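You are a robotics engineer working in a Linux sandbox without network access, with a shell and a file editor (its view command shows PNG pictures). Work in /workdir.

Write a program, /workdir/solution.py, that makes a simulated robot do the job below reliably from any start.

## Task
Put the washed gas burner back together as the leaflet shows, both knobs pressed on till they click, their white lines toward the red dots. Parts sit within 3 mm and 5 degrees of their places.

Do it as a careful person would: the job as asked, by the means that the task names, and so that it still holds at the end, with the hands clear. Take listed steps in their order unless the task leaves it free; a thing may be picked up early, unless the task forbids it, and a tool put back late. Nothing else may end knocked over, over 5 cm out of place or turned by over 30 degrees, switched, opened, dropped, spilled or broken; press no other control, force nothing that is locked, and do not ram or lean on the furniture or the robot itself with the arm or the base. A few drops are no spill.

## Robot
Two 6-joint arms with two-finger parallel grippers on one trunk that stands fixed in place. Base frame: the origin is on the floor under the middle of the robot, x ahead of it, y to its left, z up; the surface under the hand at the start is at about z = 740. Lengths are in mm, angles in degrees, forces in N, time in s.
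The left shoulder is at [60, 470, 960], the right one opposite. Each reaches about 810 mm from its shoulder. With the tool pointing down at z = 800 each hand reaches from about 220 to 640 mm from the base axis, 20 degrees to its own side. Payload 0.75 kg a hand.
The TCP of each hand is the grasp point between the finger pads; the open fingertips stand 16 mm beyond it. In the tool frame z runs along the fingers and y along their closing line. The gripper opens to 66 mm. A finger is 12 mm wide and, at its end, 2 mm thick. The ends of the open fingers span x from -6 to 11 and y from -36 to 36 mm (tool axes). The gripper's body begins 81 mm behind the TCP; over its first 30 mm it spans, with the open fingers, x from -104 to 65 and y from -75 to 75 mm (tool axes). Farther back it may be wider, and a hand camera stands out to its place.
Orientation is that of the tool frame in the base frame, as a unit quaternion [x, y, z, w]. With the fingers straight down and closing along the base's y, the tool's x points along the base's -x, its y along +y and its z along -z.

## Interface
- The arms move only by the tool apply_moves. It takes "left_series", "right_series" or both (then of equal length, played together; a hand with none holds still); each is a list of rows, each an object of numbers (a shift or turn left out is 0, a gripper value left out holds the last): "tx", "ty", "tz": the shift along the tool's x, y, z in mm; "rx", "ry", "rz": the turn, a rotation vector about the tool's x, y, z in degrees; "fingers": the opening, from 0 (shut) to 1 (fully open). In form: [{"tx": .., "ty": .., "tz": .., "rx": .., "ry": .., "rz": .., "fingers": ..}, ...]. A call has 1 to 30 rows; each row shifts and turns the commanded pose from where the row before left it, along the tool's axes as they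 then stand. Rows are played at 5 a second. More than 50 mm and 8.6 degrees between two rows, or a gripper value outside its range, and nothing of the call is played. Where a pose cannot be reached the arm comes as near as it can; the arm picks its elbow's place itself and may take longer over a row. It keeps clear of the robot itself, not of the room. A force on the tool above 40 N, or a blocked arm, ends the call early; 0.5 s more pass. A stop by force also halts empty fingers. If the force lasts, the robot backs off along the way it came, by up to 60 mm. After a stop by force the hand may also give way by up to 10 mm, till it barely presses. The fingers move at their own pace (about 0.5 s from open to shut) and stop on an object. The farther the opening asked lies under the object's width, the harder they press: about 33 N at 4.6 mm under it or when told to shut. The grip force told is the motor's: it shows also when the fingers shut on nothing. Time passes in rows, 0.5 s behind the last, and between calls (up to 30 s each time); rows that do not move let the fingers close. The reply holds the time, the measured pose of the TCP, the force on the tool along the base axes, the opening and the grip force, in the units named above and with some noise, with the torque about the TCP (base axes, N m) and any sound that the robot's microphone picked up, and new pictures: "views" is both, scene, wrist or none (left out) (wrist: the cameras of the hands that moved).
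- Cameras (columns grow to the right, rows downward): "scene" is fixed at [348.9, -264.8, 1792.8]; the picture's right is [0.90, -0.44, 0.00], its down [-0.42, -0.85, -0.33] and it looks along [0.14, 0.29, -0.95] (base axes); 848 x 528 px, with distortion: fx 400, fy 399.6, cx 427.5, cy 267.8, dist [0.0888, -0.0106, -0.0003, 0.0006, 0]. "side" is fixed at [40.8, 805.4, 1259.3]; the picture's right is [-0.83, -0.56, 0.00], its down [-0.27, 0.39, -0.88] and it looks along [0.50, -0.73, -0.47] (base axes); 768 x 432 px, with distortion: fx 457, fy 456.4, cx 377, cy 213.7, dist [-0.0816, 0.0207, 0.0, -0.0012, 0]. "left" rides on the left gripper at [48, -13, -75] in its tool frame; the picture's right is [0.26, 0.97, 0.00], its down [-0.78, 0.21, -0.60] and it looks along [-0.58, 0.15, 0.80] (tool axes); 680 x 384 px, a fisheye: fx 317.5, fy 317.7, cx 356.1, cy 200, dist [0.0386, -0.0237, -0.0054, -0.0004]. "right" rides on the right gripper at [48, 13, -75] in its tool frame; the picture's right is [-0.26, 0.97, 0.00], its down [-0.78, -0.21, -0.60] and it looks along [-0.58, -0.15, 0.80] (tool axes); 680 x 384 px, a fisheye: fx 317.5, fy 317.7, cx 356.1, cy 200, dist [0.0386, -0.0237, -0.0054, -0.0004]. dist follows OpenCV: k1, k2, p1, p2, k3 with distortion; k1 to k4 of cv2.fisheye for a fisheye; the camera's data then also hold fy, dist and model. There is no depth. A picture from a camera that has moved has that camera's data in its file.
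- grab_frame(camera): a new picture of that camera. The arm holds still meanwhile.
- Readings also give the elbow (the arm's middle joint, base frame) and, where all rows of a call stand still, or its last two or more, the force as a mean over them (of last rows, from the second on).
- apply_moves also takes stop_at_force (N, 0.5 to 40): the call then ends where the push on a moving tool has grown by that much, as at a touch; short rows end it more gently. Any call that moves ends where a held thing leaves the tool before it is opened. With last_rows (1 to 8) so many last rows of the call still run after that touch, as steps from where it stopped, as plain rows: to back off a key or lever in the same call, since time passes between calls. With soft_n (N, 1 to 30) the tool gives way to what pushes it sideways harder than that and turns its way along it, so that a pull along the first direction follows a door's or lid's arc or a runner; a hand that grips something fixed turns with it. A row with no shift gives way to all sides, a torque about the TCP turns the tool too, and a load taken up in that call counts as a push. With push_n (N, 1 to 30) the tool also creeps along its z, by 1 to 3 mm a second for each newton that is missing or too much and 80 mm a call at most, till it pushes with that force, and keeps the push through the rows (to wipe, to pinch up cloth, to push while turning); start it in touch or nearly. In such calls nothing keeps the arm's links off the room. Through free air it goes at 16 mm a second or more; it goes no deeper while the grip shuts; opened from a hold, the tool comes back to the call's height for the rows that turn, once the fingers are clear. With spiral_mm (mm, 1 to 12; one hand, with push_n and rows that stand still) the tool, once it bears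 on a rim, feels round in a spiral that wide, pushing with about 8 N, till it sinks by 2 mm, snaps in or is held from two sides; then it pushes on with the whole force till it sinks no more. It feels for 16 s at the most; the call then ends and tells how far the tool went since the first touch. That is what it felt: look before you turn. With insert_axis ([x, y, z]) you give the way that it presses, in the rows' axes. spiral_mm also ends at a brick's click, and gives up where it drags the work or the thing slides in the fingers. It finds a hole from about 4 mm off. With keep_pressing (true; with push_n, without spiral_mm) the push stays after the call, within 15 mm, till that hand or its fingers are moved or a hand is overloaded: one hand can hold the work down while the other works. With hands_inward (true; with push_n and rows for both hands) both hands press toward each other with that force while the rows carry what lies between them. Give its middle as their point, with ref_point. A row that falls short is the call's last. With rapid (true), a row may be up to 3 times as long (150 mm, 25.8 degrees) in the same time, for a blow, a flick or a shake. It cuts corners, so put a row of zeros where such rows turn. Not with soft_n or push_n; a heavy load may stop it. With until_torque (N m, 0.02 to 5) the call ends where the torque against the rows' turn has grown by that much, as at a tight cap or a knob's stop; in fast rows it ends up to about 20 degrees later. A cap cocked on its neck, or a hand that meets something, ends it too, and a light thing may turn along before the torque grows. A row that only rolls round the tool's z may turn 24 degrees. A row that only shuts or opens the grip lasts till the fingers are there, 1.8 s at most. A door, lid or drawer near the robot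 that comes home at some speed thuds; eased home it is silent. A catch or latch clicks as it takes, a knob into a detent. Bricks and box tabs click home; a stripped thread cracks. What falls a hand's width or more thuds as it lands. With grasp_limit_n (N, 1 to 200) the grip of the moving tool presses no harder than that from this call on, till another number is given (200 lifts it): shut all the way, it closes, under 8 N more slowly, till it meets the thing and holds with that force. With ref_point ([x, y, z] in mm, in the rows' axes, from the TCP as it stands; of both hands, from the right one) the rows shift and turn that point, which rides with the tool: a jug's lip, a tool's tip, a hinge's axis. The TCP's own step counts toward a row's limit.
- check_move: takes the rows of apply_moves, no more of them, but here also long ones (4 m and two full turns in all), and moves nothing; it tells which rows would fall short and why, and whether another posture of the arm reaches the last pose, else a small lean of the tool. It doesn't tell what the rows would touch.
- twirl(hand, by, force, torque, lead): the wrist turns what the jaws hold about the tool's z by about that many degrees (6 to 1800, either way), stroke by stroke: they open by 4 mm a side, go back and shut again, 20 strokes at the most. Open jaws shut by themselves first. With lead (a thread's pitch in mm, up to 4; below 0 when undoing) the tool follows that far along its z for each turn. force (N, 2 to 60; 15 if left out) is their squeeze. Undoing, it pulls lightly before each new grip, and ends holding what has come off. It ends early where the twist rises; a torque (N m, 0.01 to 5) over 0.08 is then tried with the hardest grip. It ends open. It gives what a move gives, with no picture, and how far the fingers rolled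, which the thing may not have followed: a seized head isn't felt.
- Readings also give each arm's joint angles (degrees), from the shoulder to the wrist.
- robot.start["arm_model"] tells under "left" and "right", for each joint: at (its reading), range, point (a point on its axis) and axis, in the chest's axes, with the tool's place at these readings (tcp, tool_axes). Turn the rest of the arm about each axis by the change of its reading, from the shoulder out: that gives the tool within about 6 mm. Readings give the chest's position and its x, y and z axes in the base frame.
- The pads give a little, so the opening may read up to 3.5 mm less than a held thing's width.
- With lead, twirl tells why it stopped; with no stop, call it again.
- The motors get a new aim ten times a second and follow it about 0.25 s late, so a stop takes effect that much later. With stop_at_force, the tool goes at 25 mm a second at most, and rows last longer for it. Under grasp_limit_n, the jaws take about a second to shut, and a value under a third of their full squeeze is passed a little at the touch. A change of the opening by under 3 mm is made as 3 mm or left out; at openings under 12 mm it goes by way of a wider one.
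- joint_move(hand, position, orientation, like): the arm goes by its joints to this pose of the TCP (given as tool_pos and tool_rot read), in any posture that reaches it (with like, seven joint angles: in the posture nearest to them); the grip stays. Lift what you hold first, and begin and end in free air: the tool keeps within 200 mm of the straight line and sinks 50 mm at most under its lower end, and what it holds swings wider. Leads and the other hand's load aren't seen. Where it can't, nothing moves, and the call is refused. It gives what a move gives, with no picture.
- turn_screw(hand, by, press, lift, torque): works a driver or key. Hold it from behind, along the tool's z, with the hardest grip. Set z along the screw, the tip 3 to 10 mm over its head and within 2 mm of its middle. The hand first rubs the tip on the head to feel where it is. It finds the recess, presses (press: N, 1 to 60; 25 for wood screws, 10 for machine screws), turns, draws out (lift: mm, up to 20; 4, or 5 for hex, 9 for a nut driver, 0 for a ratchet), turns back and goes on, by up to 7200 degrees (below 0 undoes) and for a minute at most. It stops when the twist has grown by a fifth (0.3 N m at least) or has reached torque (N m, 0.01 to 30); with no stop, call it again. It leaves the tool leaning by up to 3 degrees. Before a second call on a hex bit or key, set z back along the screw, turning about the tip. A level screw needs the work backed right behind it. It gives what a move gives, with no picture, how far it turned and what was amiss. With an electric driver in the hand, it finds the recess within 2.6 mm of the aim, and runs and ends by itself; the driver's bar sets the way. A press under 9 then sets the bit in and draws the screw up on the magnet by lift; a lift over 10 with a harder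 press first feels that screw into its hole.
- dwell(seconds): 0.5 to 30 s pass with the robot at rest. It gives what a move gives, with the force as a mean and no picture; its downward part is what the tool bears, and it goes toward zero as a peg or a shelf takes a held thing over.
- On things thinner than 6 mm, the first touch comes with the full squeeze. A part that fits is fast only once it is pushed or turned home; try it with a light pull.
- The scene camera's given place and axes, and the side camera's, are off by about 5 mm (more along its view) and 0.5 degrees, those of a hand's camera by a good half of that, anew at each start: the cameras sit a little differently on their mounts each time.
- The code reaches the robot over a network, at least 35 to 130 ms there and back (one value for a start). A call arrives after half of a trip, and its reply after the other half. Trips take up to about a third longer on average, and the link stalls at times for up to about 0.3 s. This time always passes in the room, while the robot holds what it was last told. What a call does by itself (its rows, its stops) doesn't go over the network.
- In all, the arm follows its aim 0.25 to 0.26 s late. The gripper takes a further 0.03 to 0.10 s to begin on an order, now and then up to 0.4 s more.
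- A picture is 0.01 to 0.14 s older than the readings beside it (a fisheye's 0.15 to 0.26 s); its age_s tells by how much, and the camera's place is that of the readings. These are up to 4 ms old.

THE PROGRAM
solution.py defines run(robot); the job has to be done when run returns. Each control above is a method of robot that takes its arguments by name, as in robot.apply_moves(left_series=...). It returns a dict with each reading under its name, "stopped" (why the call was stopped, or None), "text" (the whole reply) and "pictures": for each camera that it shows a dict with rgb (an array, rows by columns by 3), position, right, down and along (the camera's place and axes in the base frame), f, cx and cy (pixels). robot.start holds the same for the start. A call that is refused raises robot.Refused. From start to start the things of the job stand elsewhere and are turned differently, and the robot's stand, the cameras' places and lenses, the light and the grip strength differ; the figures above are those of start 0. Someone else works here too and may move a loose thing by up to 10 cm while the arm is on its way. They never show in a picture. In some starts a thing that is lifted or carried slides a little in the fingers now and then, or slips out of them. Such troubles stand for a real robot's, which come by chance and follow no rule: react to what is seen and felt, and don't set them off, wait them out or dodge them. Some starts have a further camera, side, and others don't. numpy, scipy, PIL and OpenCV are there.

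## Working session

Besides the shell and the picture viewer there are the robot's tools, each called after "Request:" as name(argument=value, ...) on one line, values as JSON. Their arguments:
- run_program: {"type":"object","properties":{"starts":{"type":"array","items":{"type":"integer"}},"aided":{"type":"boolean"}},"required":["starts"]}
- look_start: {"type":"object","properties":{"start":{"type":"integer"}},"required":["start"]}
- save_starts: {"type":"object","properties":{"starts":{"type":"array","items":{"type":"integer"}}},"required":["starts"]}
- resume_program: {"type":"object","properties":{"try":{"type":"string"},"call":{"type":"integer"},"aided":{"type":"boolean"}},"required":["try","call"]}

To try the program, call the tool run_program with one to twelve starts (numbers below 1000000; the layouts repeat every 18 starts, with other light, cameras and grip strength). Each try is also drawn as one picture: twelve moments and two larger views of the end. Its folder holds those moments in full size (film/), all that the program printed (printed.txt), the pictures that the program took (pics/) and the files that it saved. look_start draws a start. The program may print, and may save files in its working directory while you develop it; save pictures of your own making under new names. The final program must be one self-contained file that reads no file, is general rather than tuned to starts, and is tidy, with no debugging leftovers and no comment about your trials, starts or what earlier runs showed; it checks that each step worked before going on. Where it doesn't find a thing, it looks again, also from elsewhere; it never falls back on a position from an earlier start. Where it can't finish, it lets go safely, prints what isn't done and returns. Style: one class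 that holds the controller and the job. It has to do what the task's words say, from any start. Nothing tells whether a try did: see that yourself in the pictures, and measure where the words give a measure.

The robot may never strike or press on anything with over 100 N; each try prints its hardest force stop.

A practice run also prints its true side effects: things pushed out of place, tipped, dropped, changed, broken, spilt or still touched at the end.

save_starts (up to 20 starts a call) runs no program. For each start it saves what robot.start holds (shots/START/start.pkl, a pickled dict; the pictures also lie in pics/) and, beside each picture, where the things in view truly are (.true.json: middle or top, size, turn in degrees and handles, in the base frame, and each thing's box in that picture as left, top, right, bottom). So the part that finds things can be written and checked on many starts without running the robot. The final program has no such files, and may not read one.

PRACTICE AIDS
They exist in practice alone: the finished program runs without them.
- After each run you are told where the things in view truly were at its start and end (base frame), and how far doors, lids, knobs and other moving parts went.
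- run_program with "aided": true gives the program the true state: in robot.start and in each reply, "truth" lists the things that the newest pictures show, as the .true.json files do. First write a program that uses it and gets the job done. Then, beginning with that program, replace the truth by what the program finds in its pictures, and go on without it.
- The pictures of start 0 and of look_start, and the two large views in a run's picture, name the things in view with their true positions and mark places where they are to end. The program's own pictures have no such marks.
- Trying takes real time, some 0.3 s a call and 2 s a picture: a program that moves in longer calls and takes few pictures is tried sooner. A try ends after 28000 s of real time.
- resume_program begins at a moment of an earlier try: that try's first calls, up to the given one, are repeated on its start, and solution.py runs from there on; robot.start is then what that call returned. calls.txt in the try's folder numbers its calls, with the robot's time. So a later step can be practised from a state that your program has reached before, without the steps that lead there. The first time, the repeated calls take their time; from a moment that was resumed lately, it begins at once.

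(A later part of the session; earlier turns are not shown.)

```bash
cd /workdir; cat dev/s; dev/s 021 | cut -c1-220 | head -330
```

```text
#!/bin/bash
# compact summary of a run's notes; optional 2nd arg: extra pattern
for d in /workdir/runs/${1}*; do echo "== $(basename $d)"
grep -E "TESTDROP|TRUTH|FAILED|SETBACK|checkpoint|REFUSED|heard|Error${2:+|$2}" $d/notes.txt | grep -v "test drop" | sed "s/  */ /g; s/, 'stops so far[^']*'//" | cut -c1-140 | awk '{if ($3=="checkpoint") {printf "[cp %s @%s] ", $4, $2} else print}'; echo; done
== 021_start180
[cp prepared @190] [cp 0 @257]  130 295 TESTDROP mixer tube [471.06 390.7 800.17] 32.28
 143 340 TRUTH [472.0, 398.0, 755.0] tilt 0 yaw 118.00 est [476.95 393.67 754.73] 0.01 [0. 0. 1.]
 145 351 TRUTH [472.0, 398.0, 755.0] tilt 0 yaw 118.00 est [476.92 392.66 754.46] 0.04 [-0. -0. 1.]
[cp 1 @396] [cp 2 @454] [cp 3 @504]  291 550 TESTDROP flame ring [ 440.51 -234.61 805.13] 8.28
 298 569 TRUTH [443.0, -230.0, 750.0] tilt 0 yaw -90.00 est [ 440.85 -235.03 750.57] 0.20 [ 0. -0. 1.]
 300 578 TRUTH [443.0, -230.0, 750.0] tilt 0 yaw -90.00 est [ 440.92 -235.03 750.81] 0.24 [ 0. -0. 1.]
 314 598 SETBACK the flame ring slipped out of the hand
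 321 617 TRUTH [444.0, -231.0, 750.0] tilt 0 yaw -89.00 est [ 441.41 -236.64 750.34] 0.27 [-0. -0. 1.]
 323 626 TRUTH [444.0, -231.0, 750.0] tilt 0 yaw -89.00 est [ 440.98 -236.87 750.74] 0.31 [-0. -0.01 1. ]
[cp 4 @665]  373 700 TESTDROP burner crown [ 506.49 -295.32 844.84] 28.57
 380 719 TRUTH [500.0, -280.0, 757.0] tilt 0 yaw 174.00 est [ 497.27 -285.96 756.3 ] 0.03 [0. 0. 1.]
 382 734 TRUTH [500.0, -280.0, 757.0] tilt 0 yaw 174.00 est [ 497.15 -286.73 756.26] 0.04 [ 0. -0. 1.]
[cp 5 @782] [cp 6 @918]  582 971 TESTDROP pan prong [ 593.66 -189.69 874.81] 7.71
 590 1012 TRUTH [581.0, -197.0, 761.0] tilt 90 yaw 29.00 est [ 582.27 -208.77 757.31] 95.31 [ 0.51 -0.86 -0.09]
 622 1057 TESTDROP pan prong [ 574.25 -324.41 882.44] 1.96
 653 1256 TRUTH [588.0, -358.0, 767.0] tilt 107 yaw 66.00 est [ 584.96 -366.56 767.02] 108.44 [ 0.84 -0.44 -0.32]
[cp 7 @1319]  741 1358 TESTDROP pan prong [ 644.6 -331.62 853.74] 5.96
 748 1388 TRUTH [627.0, -292.0, 762.0] tilt 108 yaw -131.00 est [ 624.05 -298.21 761.88] 107.87 [-0.71 0.64 -0.31]
 750 1402 TRUTH [627.0, -292.0, 762.0] tilt 108 yaw -131.00 est [ 623.05 -298.99 762.06] 107.95 [-0.71 0.63 -0.31]
[cp 8 @1486]  820 1506 TRUTH [585.0, -359.0, 767.0] tilt 107 yaw 66.00 est [ 582.99 -366.45 767.12] 108.12 [ 0.84 -0.45 -0.31]
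[cp 9 @1601]  893 1622 TRUTH [577.0, -199.0, 761.0] tilt 90 yaw 29.00 est [ 576.55 -207.23 758.27] 94.97 [ 0.5 -0.86 -0.09]
 893 1622 SETBACK no grasp takes the pan prong to its place
 895 1624 TRUTH [577.0, -199.0, 761.0] tilt 90 yaw 29.00 est [ 576.49 -207.32 758.51] 95.03 [ 0.49 -0.87 -0.09]
 895 1624 SETBACK no grasp takes the pan prong to its place
 897 1627 TRUTH [577.0, -199.0, 761.0] tilt 90 yaw 29.00 est [ 576.21 -207.36 758.72] 95.09 [ 0.49 -0.86 -0.09]
 897 1627 SETBACK no grasp takes the pan prong to its place
 897 1627 FAILED pan prong no grasp takes the pan prong to its place
[cp 10 @1640]  937 1684 !! ["left joints allow a turn about the tool's z of: [200.0, -150.0]", 'heard: snap']
[cp 11 @1688]  959 1715 TESTDROP knob [386.76 427.82 810.29] 50.10
 967 1737 TRUTH [402.0, 405.0, 756.0] tilt 0 yaw 43.00 est [407.23 401.88 755.32] 0.04 [0. 0. 1.]
 969 1750 TRUTH [402.0, 405.0, 756.0] tilt 0 yaw 43.00 est [407.63 400.88 755.19] 0.05 [0. 0. 1.]
1004 1808 TRUTH [509.0, 351.0, 756.0] tilt 0 yaw 7.00 est [513.8 345.41 755.84] 0.13 [-0. 0. 1.]
1034 1843 !! ["left joints allow a turn about the tool's z of: [170.0, -180.0]", 'heard: snap']
[cp 12 @1848] 1097 2036 TRUTH [577.0, -199.0, 761.0] tilt 90 yaw 29.00 est [ 573.54 -206.57 761.46] 93.79 [ 0.52 -0.85 -0.07]
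1097 2036 SETBACK no grasp takes the pan prong to its place
1099 2051 TRUTH [577.0, -199.0, 761.0] tilt 90 yaw 29.00 est [ 575.5 -207.09 761.52] 93.72 [ 0.49 -0.87 -0.06]
1099 2051 SETBACK no grasp takes the pan prong to its place
1101 2053 TRUTH [577.0, -199.0, 761.0] tilt 90 yaw 29.00 est [ 575.46 -207.36 761.44] 93.76 [ 0.49 -0.87 -0.07]
1101 2053 SETBACK no grasp takes the pan prong to its place

== 021_start182
[cp prepared @198] [cp 0 @261] [cp 1 @307]  164 335 TESTDROP mixer tube [648.25 357.66 876.35] 30.06
 165 336 !! ["left joints allow a turn about the tool's z of: [100.0, -240.0]", 'heard: thud']
 171 354 TRUTH [646.0, 370.0, 755.0] tilt 0 yaw -113.00 est [648.9 365.72 755.66] 0.07 [0. 0. 1.]
 173 366 TRUTH [646.0, 370.0, 755.0] tilt 0 yaw -113.00 est [648.62 366.76 755.94] 0.10 [0. 0. 1.]
[cp 2 @410] [cp 3 @464] [cp 4 @524] [cp 5 @580] [cp 6 @620] [cp 7 @708]  455 756 TESTDROP pan prong [ 625.83 -396.43 905.23] 2.09
 456 757 !! ["right joints allow a turn about the tool's z of: [250.0, -90.0]", 'heard: thud']
 463 793 TRUTH [629.0, -360.0, 755.0] tilt 61 yaw -91.00 est [ 626.69 -361.39 755.92] 60.94 [0.02 0.87 0.49]
 498 849 TESTDROP pan prong [ 659.84 -280.73 889.26] 12.49
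 506 885 TRUTH [736.0, -257.0, 752.0] tilt 87 yaw 170.00 est [ 733.88 -262.79 752.76] 84.49 [-0.18 -0.98 0.1 ]
[cp 8 @958]  562 965 TRUTH [629.0, -360.0, 755.0] tilt 61 yaw -91.00 est [ 627.32 -361.72 755.74] 60.87 [0.02 0.87 0.49]
[cp 9 @1134]  678 1157 TRUTH [737.0, -256.0, 752.0] tilt 87 yaw 170.00 est [ 735.1 -262.29 752.78] 84.55 [-0.17 -0.98 0.09]
 678 1157 SETBACK no grasp takes the pan prong to its place
 680 1159 TRUTH [737.0, -256.0, 752.0] tilt 87 yaw 170.00 est [ 735.32 -262.42 752.99] 84.54 [-0.17 -0.98 0.1 ]
 680 1159 SETBACK no grasp takes the pan prong to its place
 682 1161 TRUTH [737.0, -256.0, 752.0] tilt 87 yaw 170.00 est [ 735.27 -262.46 753.1 ] 84.55 [-0.17 -0.98 0.09]
 682 1161 SETBACK no grasp takes the pan prong to its place
 682 1161 FAILED pan prong no grasp takes the pan prong to its place
[cp 10 @1175]  704 1204 TESTDROP knob [508.8 306.75 829.87] 33.26
 718 1254 TRUTH [474.0, 176.0, 756.0] tilt 0 yaw -100.00 est [476.29 173.15 756.56] 0.01 [-0. -0. 1.]
 720 1268 TRUTH [474.0, 176.0, 756.0] tilt 0 yaw -100.00 est [475.97 173.69 756.69] 0.02 [-0. -0. 1.]
 756 1308 !! ["left joints allow a turn about the tool's z of: [210.0, -140.0]", 'heard: snap']
[cp 11 @1312]  767 1326 TRUTH [416.0, 321.0, 756.0] tilt 0 yaw 101.00 est [418.5 319.43 756.12] 0.02 [-0. 0. 1.]
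 784 1360 TESTDROP knob [442.69 303.62 853.93] 50.96
 792 1382 TRUTH [497.0, 301.0, 761.0] tilt 103 yaw 81.00 est [499.81 299.01 760.84] 102.99 [ 0.97 -0.08 -0.22]
 794 1394 TRUTH [497.0, 301.0, 761.0] tilt 103 yaw 81.00 est [499.08 298.62 760.89] 102.93 [ 0.97 -0.08 -0.22]
 849 1517 TRUTH [520.0, -331.0, 756.0] tilt 0 yaw 90.00 est [ 517.82 -333.15 756.27] 0.09 [-0. -0. 1.]
 881 1558 !! ["right joints allow a turn about the tool's z of: [190.0, -150.0]", 'heard: snap']
[cp 12 @1562] 1009 2211 TRUTH [738.0, -256.0, 752.0] tilt 87 yaw 170.00 est [ 735.89 -262.56 752.3 ] 86.37 [-0.17 -0.98 0.06]
1009 2211 SETBACK no grasp takes the pan prong to its place
1012 2230 TRUTH [738.0, -256.0, 752.0] tilt 87 yaw 170.00 est [ 736.86 -261.69 752.33] 86.42 [-0.16 -0.98 0.06]
1012 2230 SETBACK no grasp takes the pan prong to its place
1014 2232 TRUTH [738.0, -256.0, 752.0] tilt 87 yaw 170.00 est [ 736.77 -261.52 752.52] 86.44 [-0.16 -0.98 0.06]
1014 2232 SETBACK no grasp takes the pan prong to its place

== 021_start183
[cp prepared @233] [cp 0 @293] [cp 1 @348] [cp 2 @408] [cp 3 @457] [cp 4 @506] [cp 5 @556] [cp 6 @599] [cp 7 @765]  511 807 TESTDROP pan prong [ 534.17 -341.78 883.84] 15.27
 512 808 !! ["right joints allow a turn about the tool's z of: [240.0, -100.0]", 'heard: thud']
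 518 842 TRUTH [530.0, -313.0, 749.0] tilt 90 yaw -48.00 est [ 538.63 -306.27 748.04] 90.00 [ 0.74 0.67 -0. ]
 556 896 TESTDROP pan prong [ 574.18 -326.86 903.91] 5.01
 580 1074 TRUTH [585.0, -293.0, 751.0] tilt 83 yaw -32.00 est [ 592.11 -286.55 752.32] 83.69 [0.49 0.87 0.11]
[cp 8 @1145]  641 1150 TRUTH [581.0, -292.0, 751.0] tilt 83 yaw -32.00 est [ 588.89 -284.33 751.58] 83.49 [0.5 0.86 0.11]
[cp 9 @1328]  765 1346 TRUTH [530.0, -313.0, 749.0] tilt 90 yaw -48.00 est [ 537.91 -305.99 748.72] 90.54 [ 0.74 0.67 -0.01]
 779 1371 SETBACK the fingers did not close on the pan prong
 781 1374 TRUTH [530.0, -313.0, 749.0] tilt 90 yaw -48.00 est [ 538.45 -305.76 748.73] 90.50 [ 0.74 0.68 -0.01]
[cp 10 @1509]  893 1549 TESTDROP knob [319.15 306.13 862.54] 42.75
 894 1551 !! ["left joints allow a turn about the tool's z of: [80.0, -260.0]", 'heard: thud']
 906 1591 TRUTH [456.0, 267.0, 756.0] tilt 0 yaw 156.00 est [457.45 273.47 755.38] 0.04 [0. 0. 1.]
 908 1602 TRUTH [456.0, 267.0, 756.0] tilt 0 yaw 156.00 est [456.85 273.97 755.42] 0.04 [0. 0. 1.]
 957 1658 !! ["left joints allow a turn about the tool's z of: [30.0, -320.0]", 'heard: snap']
[cp 11 @1662] 1009 1724 !! ["left joints allow a turn about the tool's z of: [250.0, -90.0]", 'heard: snap']
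[cp 12 @1728] 
== 021_start184
[cp prepared @169] [cp 0 @233] [cp 1 @278]  158 314 TESTDROP mixer tube [590.28 500.13 815.23] 35.65
 166 336 TRUTH [594.0, 502.0, 751.0] tilt 90 yaw 137.00 est [600.87 495.84 751.27] 87.16 [-0.69 -0.72 0.05]
 168 349 TRUTH [594.0, 502.0, 751.0] tilt 90 yaw 137.00 est [602.74 496.37 750.77] 87.05 [-0.69 -0.72 0.05]
[cp 2 @390]  221 415 TESTDROP burner head [425.17 312.58 867.4 ] 9.17
 228 439 TRUTH [456.0, 304.0, 770.0] tilt 0 yaw 174.00 est [463.85 299.86 768.7 ] 0.23 [0. 0. 1.]
 230 457 TRUTH [456.0, 304.0, 770.0] tilt 0 yaw 174.00 est [463. 300.35 768.22] 0.28 [0. 0. 1.]
[cp 3 @502]  294 545 TESTDROP flame ring [ 458.55 -158.87 834.73] 12.13
 301 565 TRUTH [460.0, -156.0, 750.0] tilt 0 yaw 151.00 est [ 459.73 -161.05 749.65] 0.09 [0. 0. 1.]
 303 575 TRUTH [460.0, -156.0, 750.0] tilt 0 yaw 151.00 est [ 459.63 -159.93 749.77] 0.08 [0. 0. 1.]
[cp 4 @617] [cp 5 @671] [cp 6 @734] [cp 7 @806] [cp 8 @870]  752 1155 SETBACK the pan prong does not go in
 876 1265 SETBACK the pan prong does not go in
[cp 9 @1284] 1069 1493 SETBACK the pan prong does not go in
1185 1596 SETBACK the pan prong does not go in
[cp 10 @1738] 1381 1846 TRUTH [486.0, 386.0, 756.0] tilt 0 yaw -105.00 est [492.83 380.88 755.93] 0.07 [-0. 0. 1.]
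1414 1884 !! ["left joints allow a turn about the tool's z of: [180.0, -160.0]", 'heard: snap']
[cp 11 @1888] 1454 1934 !! ["left joints allow a turn about the tool's z of: [200.0, -140.0]", 'heard: snap']
[cp 12 @1938] 
== 021_start185
[cp prepared @218] [cp 0 @277]  131 306 TESTDROP mixer tube [647.67 373.2 837.78] 8.03
 139 328 TRUTH [535.0, 394.0, 751.0] tilt 90 yaw -175.00 est [528.66 393.13 751.44] 89.83 [-0.09 1. 0. ]
 157 360 TESTDROP mixer tube [535.12 356.01 819.46] 6.30
 164 378 TRUTH [538.0, 355.0, 755.0] tilt 0 yaw 154.00 est [531.49 353.89 754.71] 0.03 [0. 0. 1.]
 166 391 TRUTH [538.0, 355.0, 755.0] tilt 0 yaw 154.00 est [532.1 353.91 754.58] 0.07 [0. 0. 1.]
[cp 1 @432]  199 439 TRUTH [535.0, 394.0, 751.0] tilt 90 yaw -175.00 est [529.63 394.1 751.07] 90.05 [-0.09 1. -0. ]
[cp 2 @527] [cp 3 @584]  350 624 TESTDROP flame ring [ 416.76 -259.67 818.63] 8.72
 357 643 TRUTH [425.0, -258.0, 750.0] tilt 0 yaw -27.00 est [ 417.49 -258.61 750.91] 0.12 [-0. -0. 1.]
 359 653 TRUTH [425.0, -258.0, 750.0] tilt 0 yaw -27.00 est [ 417.29 -258.53 751.1 ] 0.13 [-0. -0. 1.]
[cp 4 @701] [cp 5 @748] [cp 6 @791] [cp 7 @887]  559 935 TESTDROP pan prong [ 526.53 -324.8 847.59] 1.78
 567 971 TRUTH [536.0, -290.0, 755.0] tilt 61 yaw -91.00 est [ 527.8 -289.36 755.97] 60.98 [0.01 0.87 0.49]
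 607 1027 TESTDROP pan prong [ 607.46 -340.26 873.67] 10.25
 614 1063 TRUTH [671.0, -326.0, 756.0] tilt 104 yaw -83.00 est [ 666.42 -325.44 754.16] 103.91 [ 0.96 0.11 -0.24]
 652 1110 TESTDROP pan prong [ 586.13 -217.74 847.97] 8.07
 660 1144 TRUTH [593.0, -180.0, 753.0] tilt 63 yaw -90.00 est [ 583.77 -179.22 755.23] 62.78 [0. 0.89 0.46]
 662 1160 TRUTH [536.0, -289.0, 755.0] tilt 61 yaw -91.00 est [ 527.84 -288.67 755.95] 60.98 [0.01 0.87 0.49]
 800 1290 SETBACK the pan prong does not go in
 909 1383 SETBACK the pan prong does not go in
1031 1489 SETBACK the pan prong does not go in
[cp 8 @1656] 1172 1661 TRUTH [593.0, -180.0, 753.0] tilt 63 yaw -90.00 est [ 585.54 -179.92 755.04] 62.76 [0.01 0.89 0.46]
[cp 9 @1828] 1292 1845 TRUTH [673.0, -326.0, 755.0] tilt 104 yaw -83.00 est [ 667.05 -326.43 754.04] 103.89 [ 0.97 0.09 -0.24]
1354 1926 SETBACK the fingers did not close on the pan prong
[cp 10 @2014] 1452 2061 !! ["left joints allow a turn about the tool's z of: [180.0, -160.0]", 'heard: snap']
[cp 11 @2065] 1491 2109 !! ["left joints allow a turn about the tool's z of: [210.0, -130.0]", 'heard: snap']
[cp 12 @2113] 1508 2140 TRUTH [461.0, -54.0, 856.0] tilt 5 yaw -132.00 est [453.04 -53.24 859.11] 2.03 [0.03 0.02 1. ]

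== 021_start187
[cp prepared @187] [cp 0 @247] [cp 1 @291] [cp 2 @334] [cp 3 @384] [cp 4 @451] [cp 5 @505] [cp 6 @594]  397 646 TESTDROP pan prong [ 495.04 -118.25 806.1 ] 13.52
 406 698 TRUTH [557.0, -132.0, 789.0] tilt 4 yaw -99.00 est [ 557.64 -128.2 790.15] 2.64 [0.01 0.04 1. ]
 412 779 TRUTH [483.0, -222.0, 789.0] tilt 4 yaw -99.00 est [ 484.73 -218.13 789.8 ] 3.13 [0. 0.05 1. ]
[cp 7 @868]  467 908 TRUTH [543.0, -231.0, 789.0] tilt 4 yaw -98.00 est [ 544.34 -226.33 789.94] 2.76 [-0.01 0.05 1. ]
 475 967 TRUTH [506.0, -124.0, 800.0] tilt 11 yaw -98.00 est [ 507.26 -119.79 800.09] 11.06 [0.19 0.03 0.98]
 513 1017 TESTDROP pan prong [ 565.41 -205.15 855. ] 10.63
 521 1060 TRUTH [498.0, -123.0, 789.0] tilt 4 yaw -99.00 est [ 498.84 -119.12 790.16] 3.26 [0.01 0.06 1. ]
 527 1087 TRUTH [589.0, -236.0, 756.0] tilt 90 yaw -175.00 est [ 590.03 -230.33 756.19] 91.12 [-0.09 1. -0.02]
 529 1102 TRUTH [555.0, -132.0, 790.0] tilt 4 yaw -99.00 est [ 555.06 -127.73 790.44] 3.39 [-0.01 0.06 1. ]
 531 1107 SETBACK the pan prong is no longer where it was
 533 1112 TRUTH [555.0, -132.0, 790.0] tilt 4 yaw -99.00 est [ 555.09 -128.12 790.44] 3.52 [-0.01 0.06 1. ]
[cp 8 @1164]  584 1168 TRUTH [498.0, -123.0, 789.0] tilt 4 yaw -99.00 est [ 498.4 -119.52 790.17] 3.32 [0. 0.06 1. ]
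[cp 9 @1373]  742 1414 TESTDROP pan prong [ 599.14 -269.15 832.99] 92.31
 750 1444 TRUTH [535.0, -268.0, 749.0] tilt 90 yaw -28.00 est [ 535.29 -264.28 750.6 ] 91.96 [ 0.48 0.88 -0.03]
 752 1457 TRUTH [535.0, -268.0, 749.0] tilt 90 yaw -28.00 est [ 536.27 -263.03 750.44] 91.93 [ 0.47 0.88 -0.03]
[cp 10 @1561]  851 1614 TRUTH [463.0, 408.0, 756.0] tilt 0 yaw 3.00 est [459.58 411.61 756.04] 0.14 [-0. 0. 1.]
 881 1659 TRUTH [460.0, 405.0, 756.0] tilt 0 yaw 1.00 est [456.79 408.81 756.02] 0.03 [-0. 0. 1.]
 914 1698 !! ["left joints allow a turn about the tool's z of: [190.0, -150.0]", 'heard: snap']
[cp 11 @1702]  953 1748 !! ["left joints allow a turn about the tool's z of: [210.0, -130.0]", 'heard: snap']
[cp 12 @1752] 
== 021_start189
[cp prepared @205] [cp 0 @264] [cp 1 @316]  170 350 TESTDROP mixer tube [544.89 98.74 849.64] 18.10
 184 400 TRUTH [626.0, 231.0, 748.0] tilt 90 yaw -2.00 est [623.97 231.27 748.7 ] 90.80 [-0.02 -1. -0.01]
 186 413 TRUTH [626.0, 231.0, 748.0] tilt 90 yaw -2.00 est [624.75 231.35 748.63] 90.88 [-0.03 -1. -0.02]
 199 463 SETBACK the fingers did not close on the mixer tube
 202 470 TRUTH [626.0, 231.0, 748.0] tilt 90 yaw -2.00 est [624.29 231.27 748.17] 89.45 [0.03 1. 0.01]
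 222 500 SETBACK the mixer tube slipped out of the hand
 241 577 TRUTH [444.0, 267.0, 755.0] tilt 180 yaw 15.00 est [443.13 267.2 755.4 ] 0.02 [ 0. -0. 1.]
 243 591 TRUTH [444.0, 267.0, 755.0] tilt 180 yaw 15.00 est [442.15 267. 755.35] 0.03 [ 0. -0. 1.]
[cp 2 @648] [cp 3 @700] [cp 4 @748] [cp 5 @792] [cp 6 @839] [cp 7 @903]  539 946 TESTDROP pan prong [ 558.05 -331.42 868.25] 8.40
 547 984 TRUTH [619.0, -329.0, 755.0] tilt 103 yaw -72.00 est [ 621.17 -329.47 753.97] 103.35 [ 0.92 0.31 -0.23]
 586 1052 TESTDROP pan prong [ 506.7 -414.44 881.09] 14.72
 594 1084 TRUTH [505.0, -380.0, 749.0] tilt 90 yaw -123.00 est [ 503.3 -378.85 748.02] 89.94 [-0.83 0.55 0. ]
[cp 8 @1156]  654 1167 TRUTH [621.0, -329.0, 755.0] tilt 103 yaw -72.00 est [ 620.39 -327. 755.43] 103.73 [ 0.92 0.3 -0.24]
[cp 9 @1254]  724 1270 TRUTH [506.0, -380.0, 749.0] tilt 90 yaw -123.00 est [ 503.98 -378.33 747.96] 89.95 [-0.83 0.55 0. ]
[cp 10 @1407]  857 1470 !! ["left joints allow a turn about the tool's z of: [160.0, -180.0]", 'heard: snap']
[cp 11 @1474]  897 1524 TRUTH [454.0, 256.0, 756.0] tilt 0 yaw -1.00 est [453.03 256.87 756.41] 0.18 [-0. 0. 1.]
 932 1561 !! ["left joints allow a turn about the tool's z of: [210.0, -140.0]", 'heard: snap']
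[cp 12 @1565] 
== 021_start192
[cp prepared @195] [cp 0 @248] [cp 1 @290]  151 310 SETBACK the mixer tube is no longer where it was
[cp 2 @372] [cp 3 @421] [cp 4 @490]  300 532 SETBACK the burner crown slipped out of the hand
 307 552 TRUTH [437.0, -220.0, 757.0] tilt 0 yaw 178.00 est [ 440.93 -221.65 756.53] 0.02 [-0. -0. 1.]
 309 566 TRUTH [437.0, -220.0, 757.0] tilt 0 yaw 178.00 est [ 441.24 -221.94 756.58] 0.02 [ 0. -0. 1.]
[cp 5 @607] [cp 6 @661]  414 709 TESTDROP pan prong [ 522.29 -134.56 881.35] 6.06
 422 744 TRUTH [510.0, -136.0, 749.0] tilt 90 yaw 1.00 est [ 513.5 -138.98 748.47] 90.98 [ 0.02 -1. -0.02]
[cp 7 @813]  513 852 TESTDROP pan prong [ 572.56 -219.08 837.79] 13.23
 521 890 TRUTH [587.0, -218.0, 765.0] tilt 96 yaw -34.00 est [ 591.16 -219.29 766.78] 98.50 [ 0.54 0.83 -0.15]
 559 942 TESTDROP pan prong [ 603.03 -139.89 869.05] 8.65
 574 1030 TRUTH [582.0, -103.0, 759.0] tilt 94 yaw -116.00 est [ 582.34 -104.82 759.4 ] 92.73 [-0.91 0.41 -0.05]
 577 1050 TRUTH [587.0, -218.0, 765.0] tilt 96 yaw -33.00 est [ 592.23 -219.51 766.84] 98.31 [ 0.53 0.84 -0.14]
[cp 8 @1148]  654 1166 TRUTH [508.0, -137.0, 749.0] tilt 90 yaw 1.00 est [ 512.17 -140.68 748.53] 90.89 [ 0.05 -1. -0.02]
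 654 1166 SETBACK no grasp takes the pan prong to its place
 656 1168 TRUTH [508.0, -137.0, 749.0] tilt 90 yaw 1.00 est [ 512.51 -140.45 748.54] 90.90 [ 0.05 -1. -0.02]
 656 1168 SETBACK no grasp takes the pan prong to its place
 658 1171 TRUTH [508.0, -137.0, 749.0] tilt 90 yaw 1.00 est [ 512.6 -140.54 748.54] 90.92 [ 0.06 -1. -0.02]
 658 1171 SETBACK no grasp takes the pan prong to its place
 658 1171 FAILED pan prong no grasp takes the pan prong to its place
[cp 9 @1181]  664 1192 TRUTH [582.0, -103.0, 759.0] tilt 94 yaw -116.00 est [ 583.71 -104.69 759.47] 92.84 [-0.91 0.42 -0.05]
 664 1192 SETBACK no grasp takes the pan prong to its place
 666 1194 TRUTH [582.0, -103.0, 759.0] tilt 94 yaw -116.00 est [ 583.31 -103.77 759.58] 92.79 [-0.91 0.42 -0.05]
 666 1194 SETBACK no grasp takes the pan prong to its place
 668 1196 TRUTH [582.0, -103.0, 759.0] tilt 94 yaw -116.00 est [ 583.43 -104.22 759.87] 92.76 [-0.91 0.42 -0.05]
 668 1196 SETBACK no grasp takes the pan prong to its place
 668 1196 FAILED pan prong no grasp takes the pan prong to its place
[cp 10 @1210]  706 1250 !! ["left joints allow a turn about the tool's z of: [180.0, -170.0]", 'heard: snap']
[cp 11 @1254]  745 1303 TRUTH [446.0, 403.0, 756.0] tilt 0 yaw 3.00 est [452.04 401.19 756.08] 0.05 [-0. 0. 1.]
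 775 1337 !! ["left joints allow a turn about the tool's z of: [170.0, -170.0]", 'heard: snap']
[cp 12 @1341]  818 1500 TRUTH [508.0, -137.0, 749.0] tilt 90 yaw 1.00 est [ 512.29 -139.95 748.04] 91.23 [ 0.03 -1. -0.02]
 818 1500 SETBACK no grasp takes the pan prong to its place
 820 1513 TRUTH [508.0, -137.0, 749.0] tilt 90 yaw 1.00 est [ 512.06 -139.88 748.13] 91.26 [ 0.02 -1. -0.02]
 820 1513 SETBACK no grasp takes the pan prong to its place
 822 1515 TRUTH [508.0, -137.0, 749.0] tilt 90 yaw 1.00 est [ 511.97 -139.72 748.35] 91.46 [ 0.02 -1. -0.03]
 822 1515 SETBACK no grasp takes the pan prong to its place

== 021_start195
[cp prepared @198] [cp 0 @257]  125 287 TESTDROP mixer tube [646.96 353.2 862.25] 15.88
 126 289 !! ["left joints allow a turn about the tool's z of: [140.0, -200.0]", 'heard: thud']
 205 614 SETBACK the mixer tube is nowhere to be seen
 279 958 SETBACK the mixer tube is nowhere to be seen
 350 1233 SETBACK the mixer tube is nowhere to be seen
 350 1233 FAILED mixer tube the mixer tube is nowhere to be seen
[cp 1 @1247] [cp 2 @1300] [cp 3 @1349] [cp 4 @1405] [cp 5 @1456] [cp 6 @1505] [cp 7 @1577] [cp 8 @1639]  687 1670 TESTDROP pan prong [ 550.47 -267.89 881.99] 11.74
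 768 2311 SETBACK the pan prong is nowhere to be seen
 if s.clock > LIMIT: raise TimeoutError('dev limit')
TimeoutError: dev limit

== 021_start197
[cp prepared @206] [cp 0 @269] [cp 1 @317] [cp 2 @364] [cp 3 @414] [cp 4 @466] [cp 5 @519]  327 564 TRUTH [419.0, -330.0, 752.0] tilt 0 yaw -178.00 est [ 427.04 -326.59 752.56] 0.13 [-0. -0. 1.]
[cp 6 @612]  394 668 TESTDROP pan prong [ 493.52 -275.58 845.78] 12.37
 402 710 TRUTH [505.0, -282.0, 766.0] tilt 90 yaw -143.00 est [ 514.79 -278.53 766.4 ] 90.25 [ 0.61 -0.79 -0. ]
 435 766 TESTDROP pan prong [ 512.38 -361.81 866.67] 11.91
 442 822 TRUTH [545.0, -368.0, 777.0] tilt 90 yaw -110.00 est [ 553.51 -365.34 777.73] 90.47 [ 0.12 -0.99 -0.01]
 476 877 TESTDROP pan prong [ 573.68 -240.3 861.09] 6.07
 483 922 TRUTH [492.0, -289.0, 749.0] tilt 90 yaw -151.00 est [ 499.99 -285.18 748.54] 88.98 [ 0.48 -0.88 0.02]
 491 957 TRUTH [621.0, -238.0, 756.0] tilt 104 yaw -96.00 est [ 629.52 -232.04 756.04] 104.44 [ 0.96 -0.09 -0.25]
 523 1002 TESTDROP pan prong [ 571.88 -365.89 839.86] 10.37
 530 1029 TRUTH [565.0, -353.0, 768.0] tilt 56 yaw -95.00 est [ 573.6 -346.05 767.96] 55.40 [-0.01 0.82 0.57]
 532 1045 TRUTH [565.0, -353.0, 768.0] tilt 56 yaw -95.00 est [ 573.97 -346.42 768.01] 55.22 [-0.01 0.82 0.57]
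[cp 7 @1182]  628 1188 TRUTH [543.0, -369.0, 777.0] tilt 90 yaw -101.00 est [ 552.14 -365.79 777.51] 90.76 [ 0.12 -0.99 -0.01]
[cp 8 @1336]  730 1341 TRUTH [490.0, -289.0, 749.0] tilt 90 yaw -151.00 est [ 498.43 -284.26 748.42] 89.13 [ 0.49 -0.87 0.02]
[cp 9 @1428]  799 1450 TRUTH [621.0, -239.0, 757.0] tilt 105 yaw -96.00 est [ 630.77 -232.7 756.25] 104.45 [ 0.96 -0.09 -0.25]
[cp 10 @1556]  914 1605 !! ["left joints allow a turn about the tool's z of: [180.0, -160.0]", 'heard: snap']
[cp 11 @1609]  955 1654 !! ["left joints allow a turn about the tool's z of: [220.0, -120.0]", 'heard: snap']
[cp 12 @1658] 
```

```bash
cd /workdir && cat dev/c; dev/c 021_start184 560 900 | cut -c1-200 | head -220
```

```text
#!/bin/bash
# dev/c RUN from to : notes with creeps collapsed, without measure/tray/base lines
/workdir/dev/n "$@" | grep -v " measure \| tray \| base " | awk '{if ($3=="creep") {c++; last=$0} else {if (c) print last " (" c ")"; c=0; print}}'
 560 906 !! ["right joints allow a turn about the tool's z of: [260.0, -80.0]"]
 560 906 creep [-1.06 0.51 -0.12] stalled 1.58 push -7.40 (1)
 561 907 !! ["right joints allow a turn about the tool's z of: [260.0, -80.0]"]
 562 907 held 0.83 0.83 105 [-1.32 -0.1 0.04 0.11 0.83 -0.05] opening 8.60
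 562 907 MOVE pan prong _pass left 19.42 117 75.00 q [ 33.39 -15.76 116.09 -0.11 79.37 3.3 ]
 563 914 !! ["right joints allow a turn about the tool's z of: [260.0, -80.0]"]
 564 914 held 0.93 0.93 107 [-0.64 0.13 -0.57 0.15 0.7 -0.22] opening 8.60
 565 921 !! ["left joints allow a turn about the tool's z of: [150.0, -190.0]"]
 566 923 !! ["left joints allow a turn about the tool's z of: [150.0, -200.0]"]
 567 925 !! ["left joints allow a turn about the tool's z of: [160.0, -190.0]"]
 569 927 !! ["left joints allow a turn about the tool's z of: [160.0, -180.0]"]
 570 927 !! ["left joints allow a turn about the tool's z of: [160.0, -180.0]"]
 570 927 creep [-11.64 18.02 17.47] stalled 0.00 push -1.90 (1)
 571 928 !! ["left joints allow a turn about the tool's z of: [160.0, -180.0]"]
 571 928 creep [-10.84 16.59 15.35] stalled 0.00 push -2.30 (1)
 572 929 !! ["left joints allow a turn about the tool's z of: [160.0, -180.0]"]
 572 929 creep [-9.67 14.29 12.66] stalled 0.00 push -2.70 (1)
 573 930 !! ["left joints allow a turn about the tool's z of: [160.0, -180.0]"]
 573 930 creep [-8.68 12.14 10.73] stalled 0.00 push -2.20 (1)
 574 931 !! ["left joints allow a turn about the tool's z of: [160.0, -180.0]"]
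 574 931 creep [-7.42 10.08 8.72] stalled 0.00 push -1.70 (1)
 575 932 !! ["left joints allow a turn about the tool's z of: [160.0, -180.0]"]
 575 932 creep [-6.3 7.9 7.64] stalled 0.00 push -2.00 (1)
 576 932 !! ["left joints allow a turn about the tool's z of: [160.0, -180.0]"]
 576 932 creep [-5.15 5.96 6. ] stalled 0.00 push -2.10 (1)
 577 933 !! ["left joints allow a turn about the tool's z of: [160.0, -180.0]"]
 577 933 creep [-3.95 3.57 3.69] stalled 0.00 push -1.00 (1)
 578 934 !! ["left joints allow a turn about the tool's z of: [160.0, -180.0]"]
 578 934 creep [-3.19 1.66 2.18] stalled 0.00 push -2.80 (1)
 579 935 !! ["left joints allow a turn about the tool's z of: [160.0, -180.0]"]
 579 935 creep [-1.01 0.58 -0.46] stalled 0.00 push -2.40 (1)
 580 936 !! ["left joints allow a turn about the tool's z of: [160.0, -180.0]"]
 580 936 closed 8.60 8.70
 581 937 !! ["right joints allow a turn about the tool's z of: [260.0, -80.0]"]
 582 938 !! ["right joints allow a turn about the tool's z of: [260.0, -80.0]"]
 583 940 !! ["right joints allow a turn about the tool's z of: [260.0, -80.0]"]
 584 942 !! ["right joints allow a turn about the tool's z of: [270.0, -70.0]"]
 585 949 !! ["right joints allow a turn about the tool's z of: [180.0, -160.0]"]
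 586 952 !! ["right joints allow a turn about the tool's z of: [170.0, -170.0]"]
 588 953 held 0.49 0.79 94 [-3.44 0.1 2.7 -0.11 1.03 -0.61] opening 8.60
 588 953 MOVE pan prong _pass right 12.19 143 150.00 q [-33.21 -14.9 115.94 -0.01 79.37 -3.4 ]
 589 961 !! ["left joints allow a turn about the tool's z of: [300.0, -50.0]"]
 590 963 !! ["left joints allow a turn about the tool's z of: [310.0, -40.0]"]
 591 963 held 0.99 0.99 95 [ 1.18 0.14 0.16 0.08 -0.78 -0.2 ] opening 8.60
 592 970 !! ["right joints allow a turn about the tool's z of: [220.0, -120.0]"]
 593 973 !! ["right joints allow a turn about the tool's z of: [230.0, -110.0]"]
 594 975 !! ["right joints allow a turn about the tool's z of: [220.0, -130.0]"]
 596 976 !! ["right joints allow a turn about the tool's z of: [220.0, -120.0]"]
 597 977 !! ["right joints allow a turn about the tool's z of: [230.0, -120.0]"]
 597 977 creep [-10.28 -14.08 13.4 ] stalled 0.00 push -1.70 (1)
 598 978 !! ["right joints allow a turn about the tool's z of: [230.0, -120.0]"]
 598 978 creep [ -9.2 -12.94 12.5 ] stalled 0.30 push -0.30 (1)
 599 979 !! ["right joints allow a turn about the tool's z of: [230.0, -120.0]"]
 599 979 creep [ -8.17 -11.39 9.1 ] stalled 0.00 push -0.20 (1)
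 600 980 !! ["right joints allow a turn about the tool's z of: [230.0, -120.0]"]
 600 980 creep [-6.05 -8.71 7.38] stalled 0.00 push -0.90 (1)
 601 980 !! ["right joints allow a turn about the tool's z of: [230.0, -120.0]"]
 601 980 creep [-5.06 -7.35 5.49] stalled 0.00 push -1.50 (1)
 602 981 !! ["right joints allow a turn about the tool's z of: [220.0, -120.0]"]
 602 981 creep [-3.2 -5.73 4.08] stalled 0.00 push -1.20 (1)
 603 982 !! ["right joints allow a turn about the tool's z of: [220.0, -120.0]"]
 603 982 creep [-1.11 -2.95 1.99] stalled 0.00 push -1.50 (1)
 604 983 !! ["right joints allow a turn about the tool's z of: [220.0, -120.0]"]
 604 983 creep [ 0.49 -1.29 0.86] stalled 0.00 push -1.00 (1)
 605 984 !! ["right joints allow a turn about the tool's z of: [220.0, -120.0]"]
 605 984 creep [ 1.06 -0.3 -0.21] stalled 0.00 push -0.90 (1)
 606 985 !! ["right joints allow a turn about the tool's z of: [220.0, -120.0]"]
 606 985 closed 8.60 8.70
 607 986 !! ["left joints allow a turn about the tool's z of: [310.0, -40.0]"]
 608 987 !! ["left joints allow a turn about the tool's z of: [310.0, -40.0]"]
 609 989 !! ["left joints allow a turn about the tool's z of: [310.0, -40.0]"]
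 610 991 !! ["left joints allow a turn about the tool's z of: [290.0, -50.0]"]
 611 998 !! ["left joints allow a turn about the tool's z of: [170.0, -170.0]"]
 612 998 !! ["left joints allow a turn about the tool's z of: [170.0, -170.0]"]
 614 999 held 0.73 1.00 25 [ 2.1 -0.03 1.51 -0.51 -0.81 -0.13] opening 8.60
 614 999 MOVE pan prong _pass left 8.05 153 38.00 q [ 33.21 -14.8 115.59 0.31 79.4 2.7 ]
 615 1006 !! ["right joints allow a turn about the tool's z of: [210.0, -130.0]"]
 616 1006 held 0.92 0.92 24 [-0.11 0.11 0.12 0.05 -0.06 0.08] opening 8.60
 617 1014 !! ["left joints allow a turn about the tool's z of: [120.0, -220.0]"]
 618 1016 !! ["left joints allow a turn about the tool's z of: [120.0, -230.0]"]
 619 1018 !! ["left joints allow a turn about the tool's z of: [130.0, -220.0]"]
 621 1019 !! ["left joints allow a turn about the tool's z of: [130.0, -210.0]"]
 622 1020 !! ["left joints allow a turn about the tool's z of: [130.0, -210.0]"]
 622 1020 creep [-12.35 27.95 26.48] stalled 0.00 push -1.30 (1)
 623 1021 !! ["left joints allow a turn about the tool's z of: [130.0, -210.0]"]
 623 1021 creep [-12.75 25.64 24.46] stalled 0.00 push -1.70 (1)
 624 1022 !! ["left joints allow a turn about the tool's z of: [130.0, -210.0]"]
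 624 1022 creep [-11.83 23.38 22.85] stalled 0.00 push -2.20 (1)
 625 1023 !! ["left joints allow a turn about the tool's z of: [130.0, -210.0]"]
 625 1023 creep [-10.3 20.77 20.85] stalled 0.00 push -2.50 (1)
 626 1024 !! ["left joints allow a turn about the tool's z of: [130.0, -210.0]"]
 626 1024 creep [-9.11 19.4 19.63] stalled 0.00 push -0.80 (1)
 627 1024 !! ["left joints allow a turn about the tool's z of: [130.0, -210.0]"]
 627 1024 creep [-7.9 17.43 17.22] stalled 0.00 push -2.10 (1)
 628 1025 !! ["left joints allow a turn about the tool's z of: [130.0, -210.0]"]
 628 1025 creep [-8.81 14.68 16.1 ] stalled 0.00 push 0.60 (1)
 629 1026 !! ["left joints allow a turn about the tool's z of: [130.0, -210.0]"]
 629 1026 creep [-7.76 13.47 12.93] stalled 0.00 push -1.90 (1)
 630 1027 !! ["left joints allow a turn about the tool's z of: [130.0, -210.0]"]
 630 1027 creep [-6.36 11.67 10.09] stalled 0.00 push -1.20 (1)
 631 1028 !! ["left joints allow a turn about the tool's z of: [130.0, -210.0]"]
 631 1028 creep [-4.92 8.77 8.3 ] stalled 0.00 push -1.90 (1)
 632 1028 !! ["left joints allow a turn about the tool's z of: [130.0, -210.0]"]
 632 1028 creep [-3.83 6.93 7.79] stalled 0.10 push -2.10 (1)
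 633 1029 !! ["left joints allow a turn about the tool's z of: [130.0, -210.0]"]
 633 1029 creep [-2.69 5.13 5.37] stalled 0.00 push -1.70 (1)
 634 1030 !! ["left joints allow a turn about the tool's z of: [130.0, -210.0]"]
 634 1030 creep [-1.23 3.48 2.91] stalled 0.00 push -0.80 (1)
 635 1031 !! ["left joints allow a turn about the tool's z of: [130.0, -210.0]"]
 635 1031 creep [0.03 1.76 1.18] stalled 0.00 push -1.10 (1)
 636 1032 !! ["left joints allow a turn about the tool's z of: [130.0, -210.0]"]
 636 1032 creep [0.59 0.37 1.07] stalled 0.17 push 1.50 (1)
 637 1033 !! ["left joints allow a turn about the tool's z of: [130.0, -210.0]"]
 637 1033 closed 19.10 20
 638 1034 !! ["right joints allow a turn about the tool's z of: [210.0, -130.0]"]
 639 1035 !! ["right joints allow a turn about the tool's z of: [210.0, -130.0]"]
 640 1037 !! ["right joints allow a turn about the tool's z of: [210.0, -140.0]"]
 641 1039 !! ["right joints allow a turn about the tool's z of: [210.0, -130.0]"]
 642 1046 !! ["right joints allow a turn about the tool's z of: [170.0, -170.0]"]
 643 1047 !! ["right joints allow a turn about the tool's z of: [170.0, -170.0]"]
 645 1048 held 0.53 0.53 192 [ 0.38 -0.54 0.38 0.43 0.45 0.28] opening 19.10
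 645 1048 MOVE pan prong _put left 2.87 153 38.00 q [-54.66 10.69 87.28 -13.09 36.59 41.5 ]
 646 1055 !! ["left joints allow a turn about the tool's z of: [240.0, -100.0]"]
 647 1062 !! ["left joints allow a turn about the tool's z of: [310.0, -30.0]"]
 648 1062 held 0.66 0.66 137 [-0.49 0.19 0.4 -0.07 -0.2 -0.02] opening 19.10
 649 1064 !! ["left joints allow a turn about the tool's z of: [310.0, -30.0]"]
 650 1065 !! ["left joints allow a turn about the tool's z of: [310.0, -30.0]"]
 650 1065 creep [-3.29 0.1 30.01] stalled 0.79 push 1.30 (1)
 651 1065 !! ["left joints allow a turn about the tool's z of: [310.0, -30.0]"]
 651 1065 creep [-3.07 -0.1 26.75] stalled 0.00 push 1.20 (1)
 652 1066 !! ["left joints allow a turn about the tool's z of: [310.0, -30.0]"]
 652 1066 creep [-3.4 0.94 20.49] stalled 0.00 push 1.60 (1)
 653 1067 !! ["left joints allow a turn about the tool's z of: [310.0, -40.0]"]
 653 1067 creep [-1.59 0.05 19.72] stalled 1.85 push 3.70 (1)
 654 1068 !! ["left joints allow a turn about the tool's z of: [310.0, -40.0]"]
 654 1068 creep [-0.15 -0.54 19.72] stalled 4.84 push 4.90 (1)
 655 1069 !! ["left joints allow a turn about the tool's z of: [310.0, -40.0]"]
 655 1069 creep [ 1.99 -1.53 19.45] stalled 7.45 push 6.30 (1)
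 655 1069 inserted 0 [0. 0.] [ 0.28 -2.49 17.45 -0.12 0.34 0.07] False
 656 1070 !! ["left joints allow a turn about the tool's z of: [310.0, -30.0]"]
 657 1070 held 0.71 0.71 139 [-0.46 0.04 -0.1 0.11 0.09 -0.09] opening 19.10
 658 1072 !! ["left joints allow a turn about the tool's z of: [310.0, -30.0]"]
 659 1073 !! ["left joints allow a turn about the tool's z of: [310.0, -30.0]"]
 659 1073 creep [-3.08 0.16 32.38] stalled 3.01 push 2.40 (1)
 660 1073 !! ["left joints allow a turn about the tool's z of: [310.0, -30.0]"]
 660 1073 creep [-4.01 0.82 24.7 ] stalled 0.00 push 0.60 (1)
 661 1074 !! ["left joints allow a turn about the tool's z of: [310.0, -30.0]"]
 661 1074 creep [-3.07 0.05 21.97] stalled 0.00 push 0.90 (1)
 662 1075 !! ["left joints allow a turn about the tool's z of: [310.0, -30.0]"]
 662 1075 creep [-1.73 -0.69 19.89] stalled 0.00 push 0.90 (1)
 663 1076 !! ["left joints allow a turn about the tool's z of: [310.0, -30.0]"]
 663 1076 creep [-0.37 -1.82 19.62] stalled 2.59 push 3.30 (1)
 664 1077 !! ["left joints allow a turn about the tool's z of: [310.0, -40.0]"]
 664 1077 creep [ 1.05 -2.4 19.69] stalled 5.69 push 6.70 (1)
 664 1077 inserted 1 [0. 0.] [-1.01 -2.42 17.69 0.18 0.17 -0.44] False
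 665 1078 !! ["left joints allow a turn about the tool's z of: [310.0, -30.0]"]
 666 1078 held 0.72 0.72 140 [-0.24 -0.08 -0.13 -0.01 0.18 -0.05] opening 19.10
 667 1080 !! ["left joints allow a turn about the tool's z of: [310.0, -30.0]"]
 668 1081 !! ["left joints allow a turn about the tool's z of: [310.0, -30.0]"]
 668 1081 creep [-0.06 -0.09 32.84] stalled 0.56 push 0.80 (1)
 669 1082 !! ["left joints allow a turn about the tool's z of: [310.0, -30.0]"]
 669 1082 creep [-1.15 -0.66 28.93] stalled 0.00 push 1.30 (1)
 670 1082 !! ["left joints allow a turn about the tool's z of: [310.0, -30.0]"]
 670 1082 creep [-0.83 -1.03 26.41] stalled 0.00 push 1.80 (1)
 671 1083 !! ["left joints allow a turn about the tool's z of: [310.0, -30.0]"]
 671 1083 creep [-0.56 -0.92 25.23] stalled 1.23 push 1.90 (1)
 672 1084 !! ["left joints allow a turn about the tool's z of: [310.0, -30.0]"]
 672 1084 creep [-0.7 -1.23 21.65] stalled 0.00 push 2.50 (1)
 673 1085 !! ["left joints allow a turn about the tool's z of: [310.0, -40.0]"]
 673 1085 creep [-0.39 -1.23 19.65] stalled 0.00 push 3.70 (1)
 674 1086 !! ["left joints allow a turn about the tool's z of: [310.0, -40.0]"]
 674 1086 creep [ 0.91 -1.96 19.33] stalled 2.53 push 4.90 (1)
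 675 1086 !! ["left joints allow a turn about the tool's z of: [310.0, -40.0]"]
 675 1086 creep [ 1.46 -2.26 19.21] stalled 5.35 push 7.20 (1)
 675 1086 inserted 2 [0.5 0. ] [-0.27 -2.98 17.21 -0.59 0.05 -0.34] False
 676 1088 !! ["left joints allow a turn about the tool's z of: [310.0, -30.0]"]
 677 1088 held 0.72 0.72 134 [-0.04 -0.01 -0.35 0.12 0.01 0.04] opening 19.10
 678 1089 !! ["left joints allow a turn about the tool's z of: [310.0, -30.0]"]
 679 1090 !! ["left joints allow a turn about the tool's z of: [310.0, -30.0]"]
 679 1090 creep [-1.4 0.08 34.6 ] stalled 1.98 push 0.30 (1)
 680 1091 !! ["left joints allow a turn about the tool's z of: [310.0, -30.0]"]
 680 1091 creep [-0.97 -0.3 30.99] stalled 0.00 push 1.10 (1)
 681 1092 !! ["left joints allow a turn about the tool's z of: [310.0, -30.0]"]
 681 1092 creep [-0.3 -1.55 29.37] stalled 0.56 push 2.20 (1)
 682 1093 !! ["left joints allow a turn about the tool's z of: [310.0, -30.0]"]
 682 1093 creep [-0.14 -1.6 26.54] stalled 0.00 push 1.80 (1)
 683 1094 !! ["left joints allow a turn about the tool's z of: [310.0, -40.0]"]
 683 1094 creep [-0.25 -1.49 23.87] stalled 0.00 push 2.10 (1)
 684 1094 !! ["left joints allow a turn about the tool's z of: [310.0, -40.0]"]
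 684 1094 creep [-1.42 -1.27 19.57] stalled 0.00 push 0.80 (1)
 685 1095 !! ["left joints allow a turn about the tool's z of: [310.0, -40.0]"]
 685 1095 creep [-0.42 -1.78 19.14] stalled 2.35 push 4.30 (1)
 686 1096 !! ["left joints allow a turn about the tool's z of: [310.0, -40.0]"]
 686 1096 creep [ 0.85 -2.68 19.2 ] stalled 5.46 push 6.30 (1)
 686 1096 inserted 3 [0. 1.] [-0.62 -1.78 17.2 -0.67 -0.04 -0.22] False
 687 1098 !! ["left joints allow a turn about the tool's z of: [310.0, -30.0]"]
 688 1098 held 0.74 0.74 133 [-0.09 0.01 -0.14 0.05 0.06 -0. ] opening 19.10
 689 1099 !! ["left joints allow a turn about the tool's z of: [310.0, -30.0]"]
 690 1100 !! ["left joints allow a turn about the tool's z of: [310.0, -30.0]"]
 690 1100 creep [-2.23 1.07 31.91] stalled 0.00 push 1.20 (1)
 691 1101 !! ["left joints allow a turn about the tool's z of: [310.0, -30.0]"]
 691 1101 creep [-1.77 0.67 30.6 ] stalled 1.03 push 1.70 (1)
 692 1102 !! ["left joints allow a turn about the tool's z of: [310.0, -30.0]"]
 692 1102 creep [-1.36 0.69 28.18] stalled 0.40 push 2.00 (1)
 693 1102 !! ["left joints allow a turn about the tool's z of: [310.0, -30.0]"]
 693 1102 creep [-1.87 0.05 24.44] stalled 0.00 push 2.50 (1)
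 694 1103 !! ["left joints allow a turn about the tool's z of: [310.0, -30.0]"]
 694 1103 creep [-1.41 -0.5 21.5 ] stalled 0.00 push 1.60 (1)
 695 1104 !! ["left joints allow a turn about the tool's z of: [310.0, -40.0]"]
 695 1104 creep [-1.13 -0.91 19.08] stalled 0.00 push 3.30 (1)
 696 1105 !! ["left joints allow a turn about the tool's z of: [310.0, -40.0]"]
 696 1105 creep [ 0.09 -2.08 18.88] stalled 2.69 push 4.90 (1)
 697 1106 !! ["left joints allow a turn about the tool's z of: [310.0, -40.0]"]
 697 1106 creep [ 1.17 -2.39 18.89] stalled 5.72 push 6.10 (1)
 697 1106 inserted 4 [0.25 1.25] [ 0.16 -1.82 16.89 -0.22 -0.01 -0.15] False
 698 1107 !! ["left joints allow a turn about the tool's z of: [310.0, -30.0]"]
 699 1107 held 0.72 0.72 137 [-0.04 -0.16 -0.24 -0.01 0.01 0.05] opening 19.10
 700 1109 !! ["left joints allow a turn about the tool's z of: [310.0, -30.0]"]
 701 1110 !! ["left joints allow a turn about the tool's z of: [310.0, -30.0]"]
 701 1110 creep [-1.12 0.83 33.38] stalled 0.00 push 0.50 (1)
```

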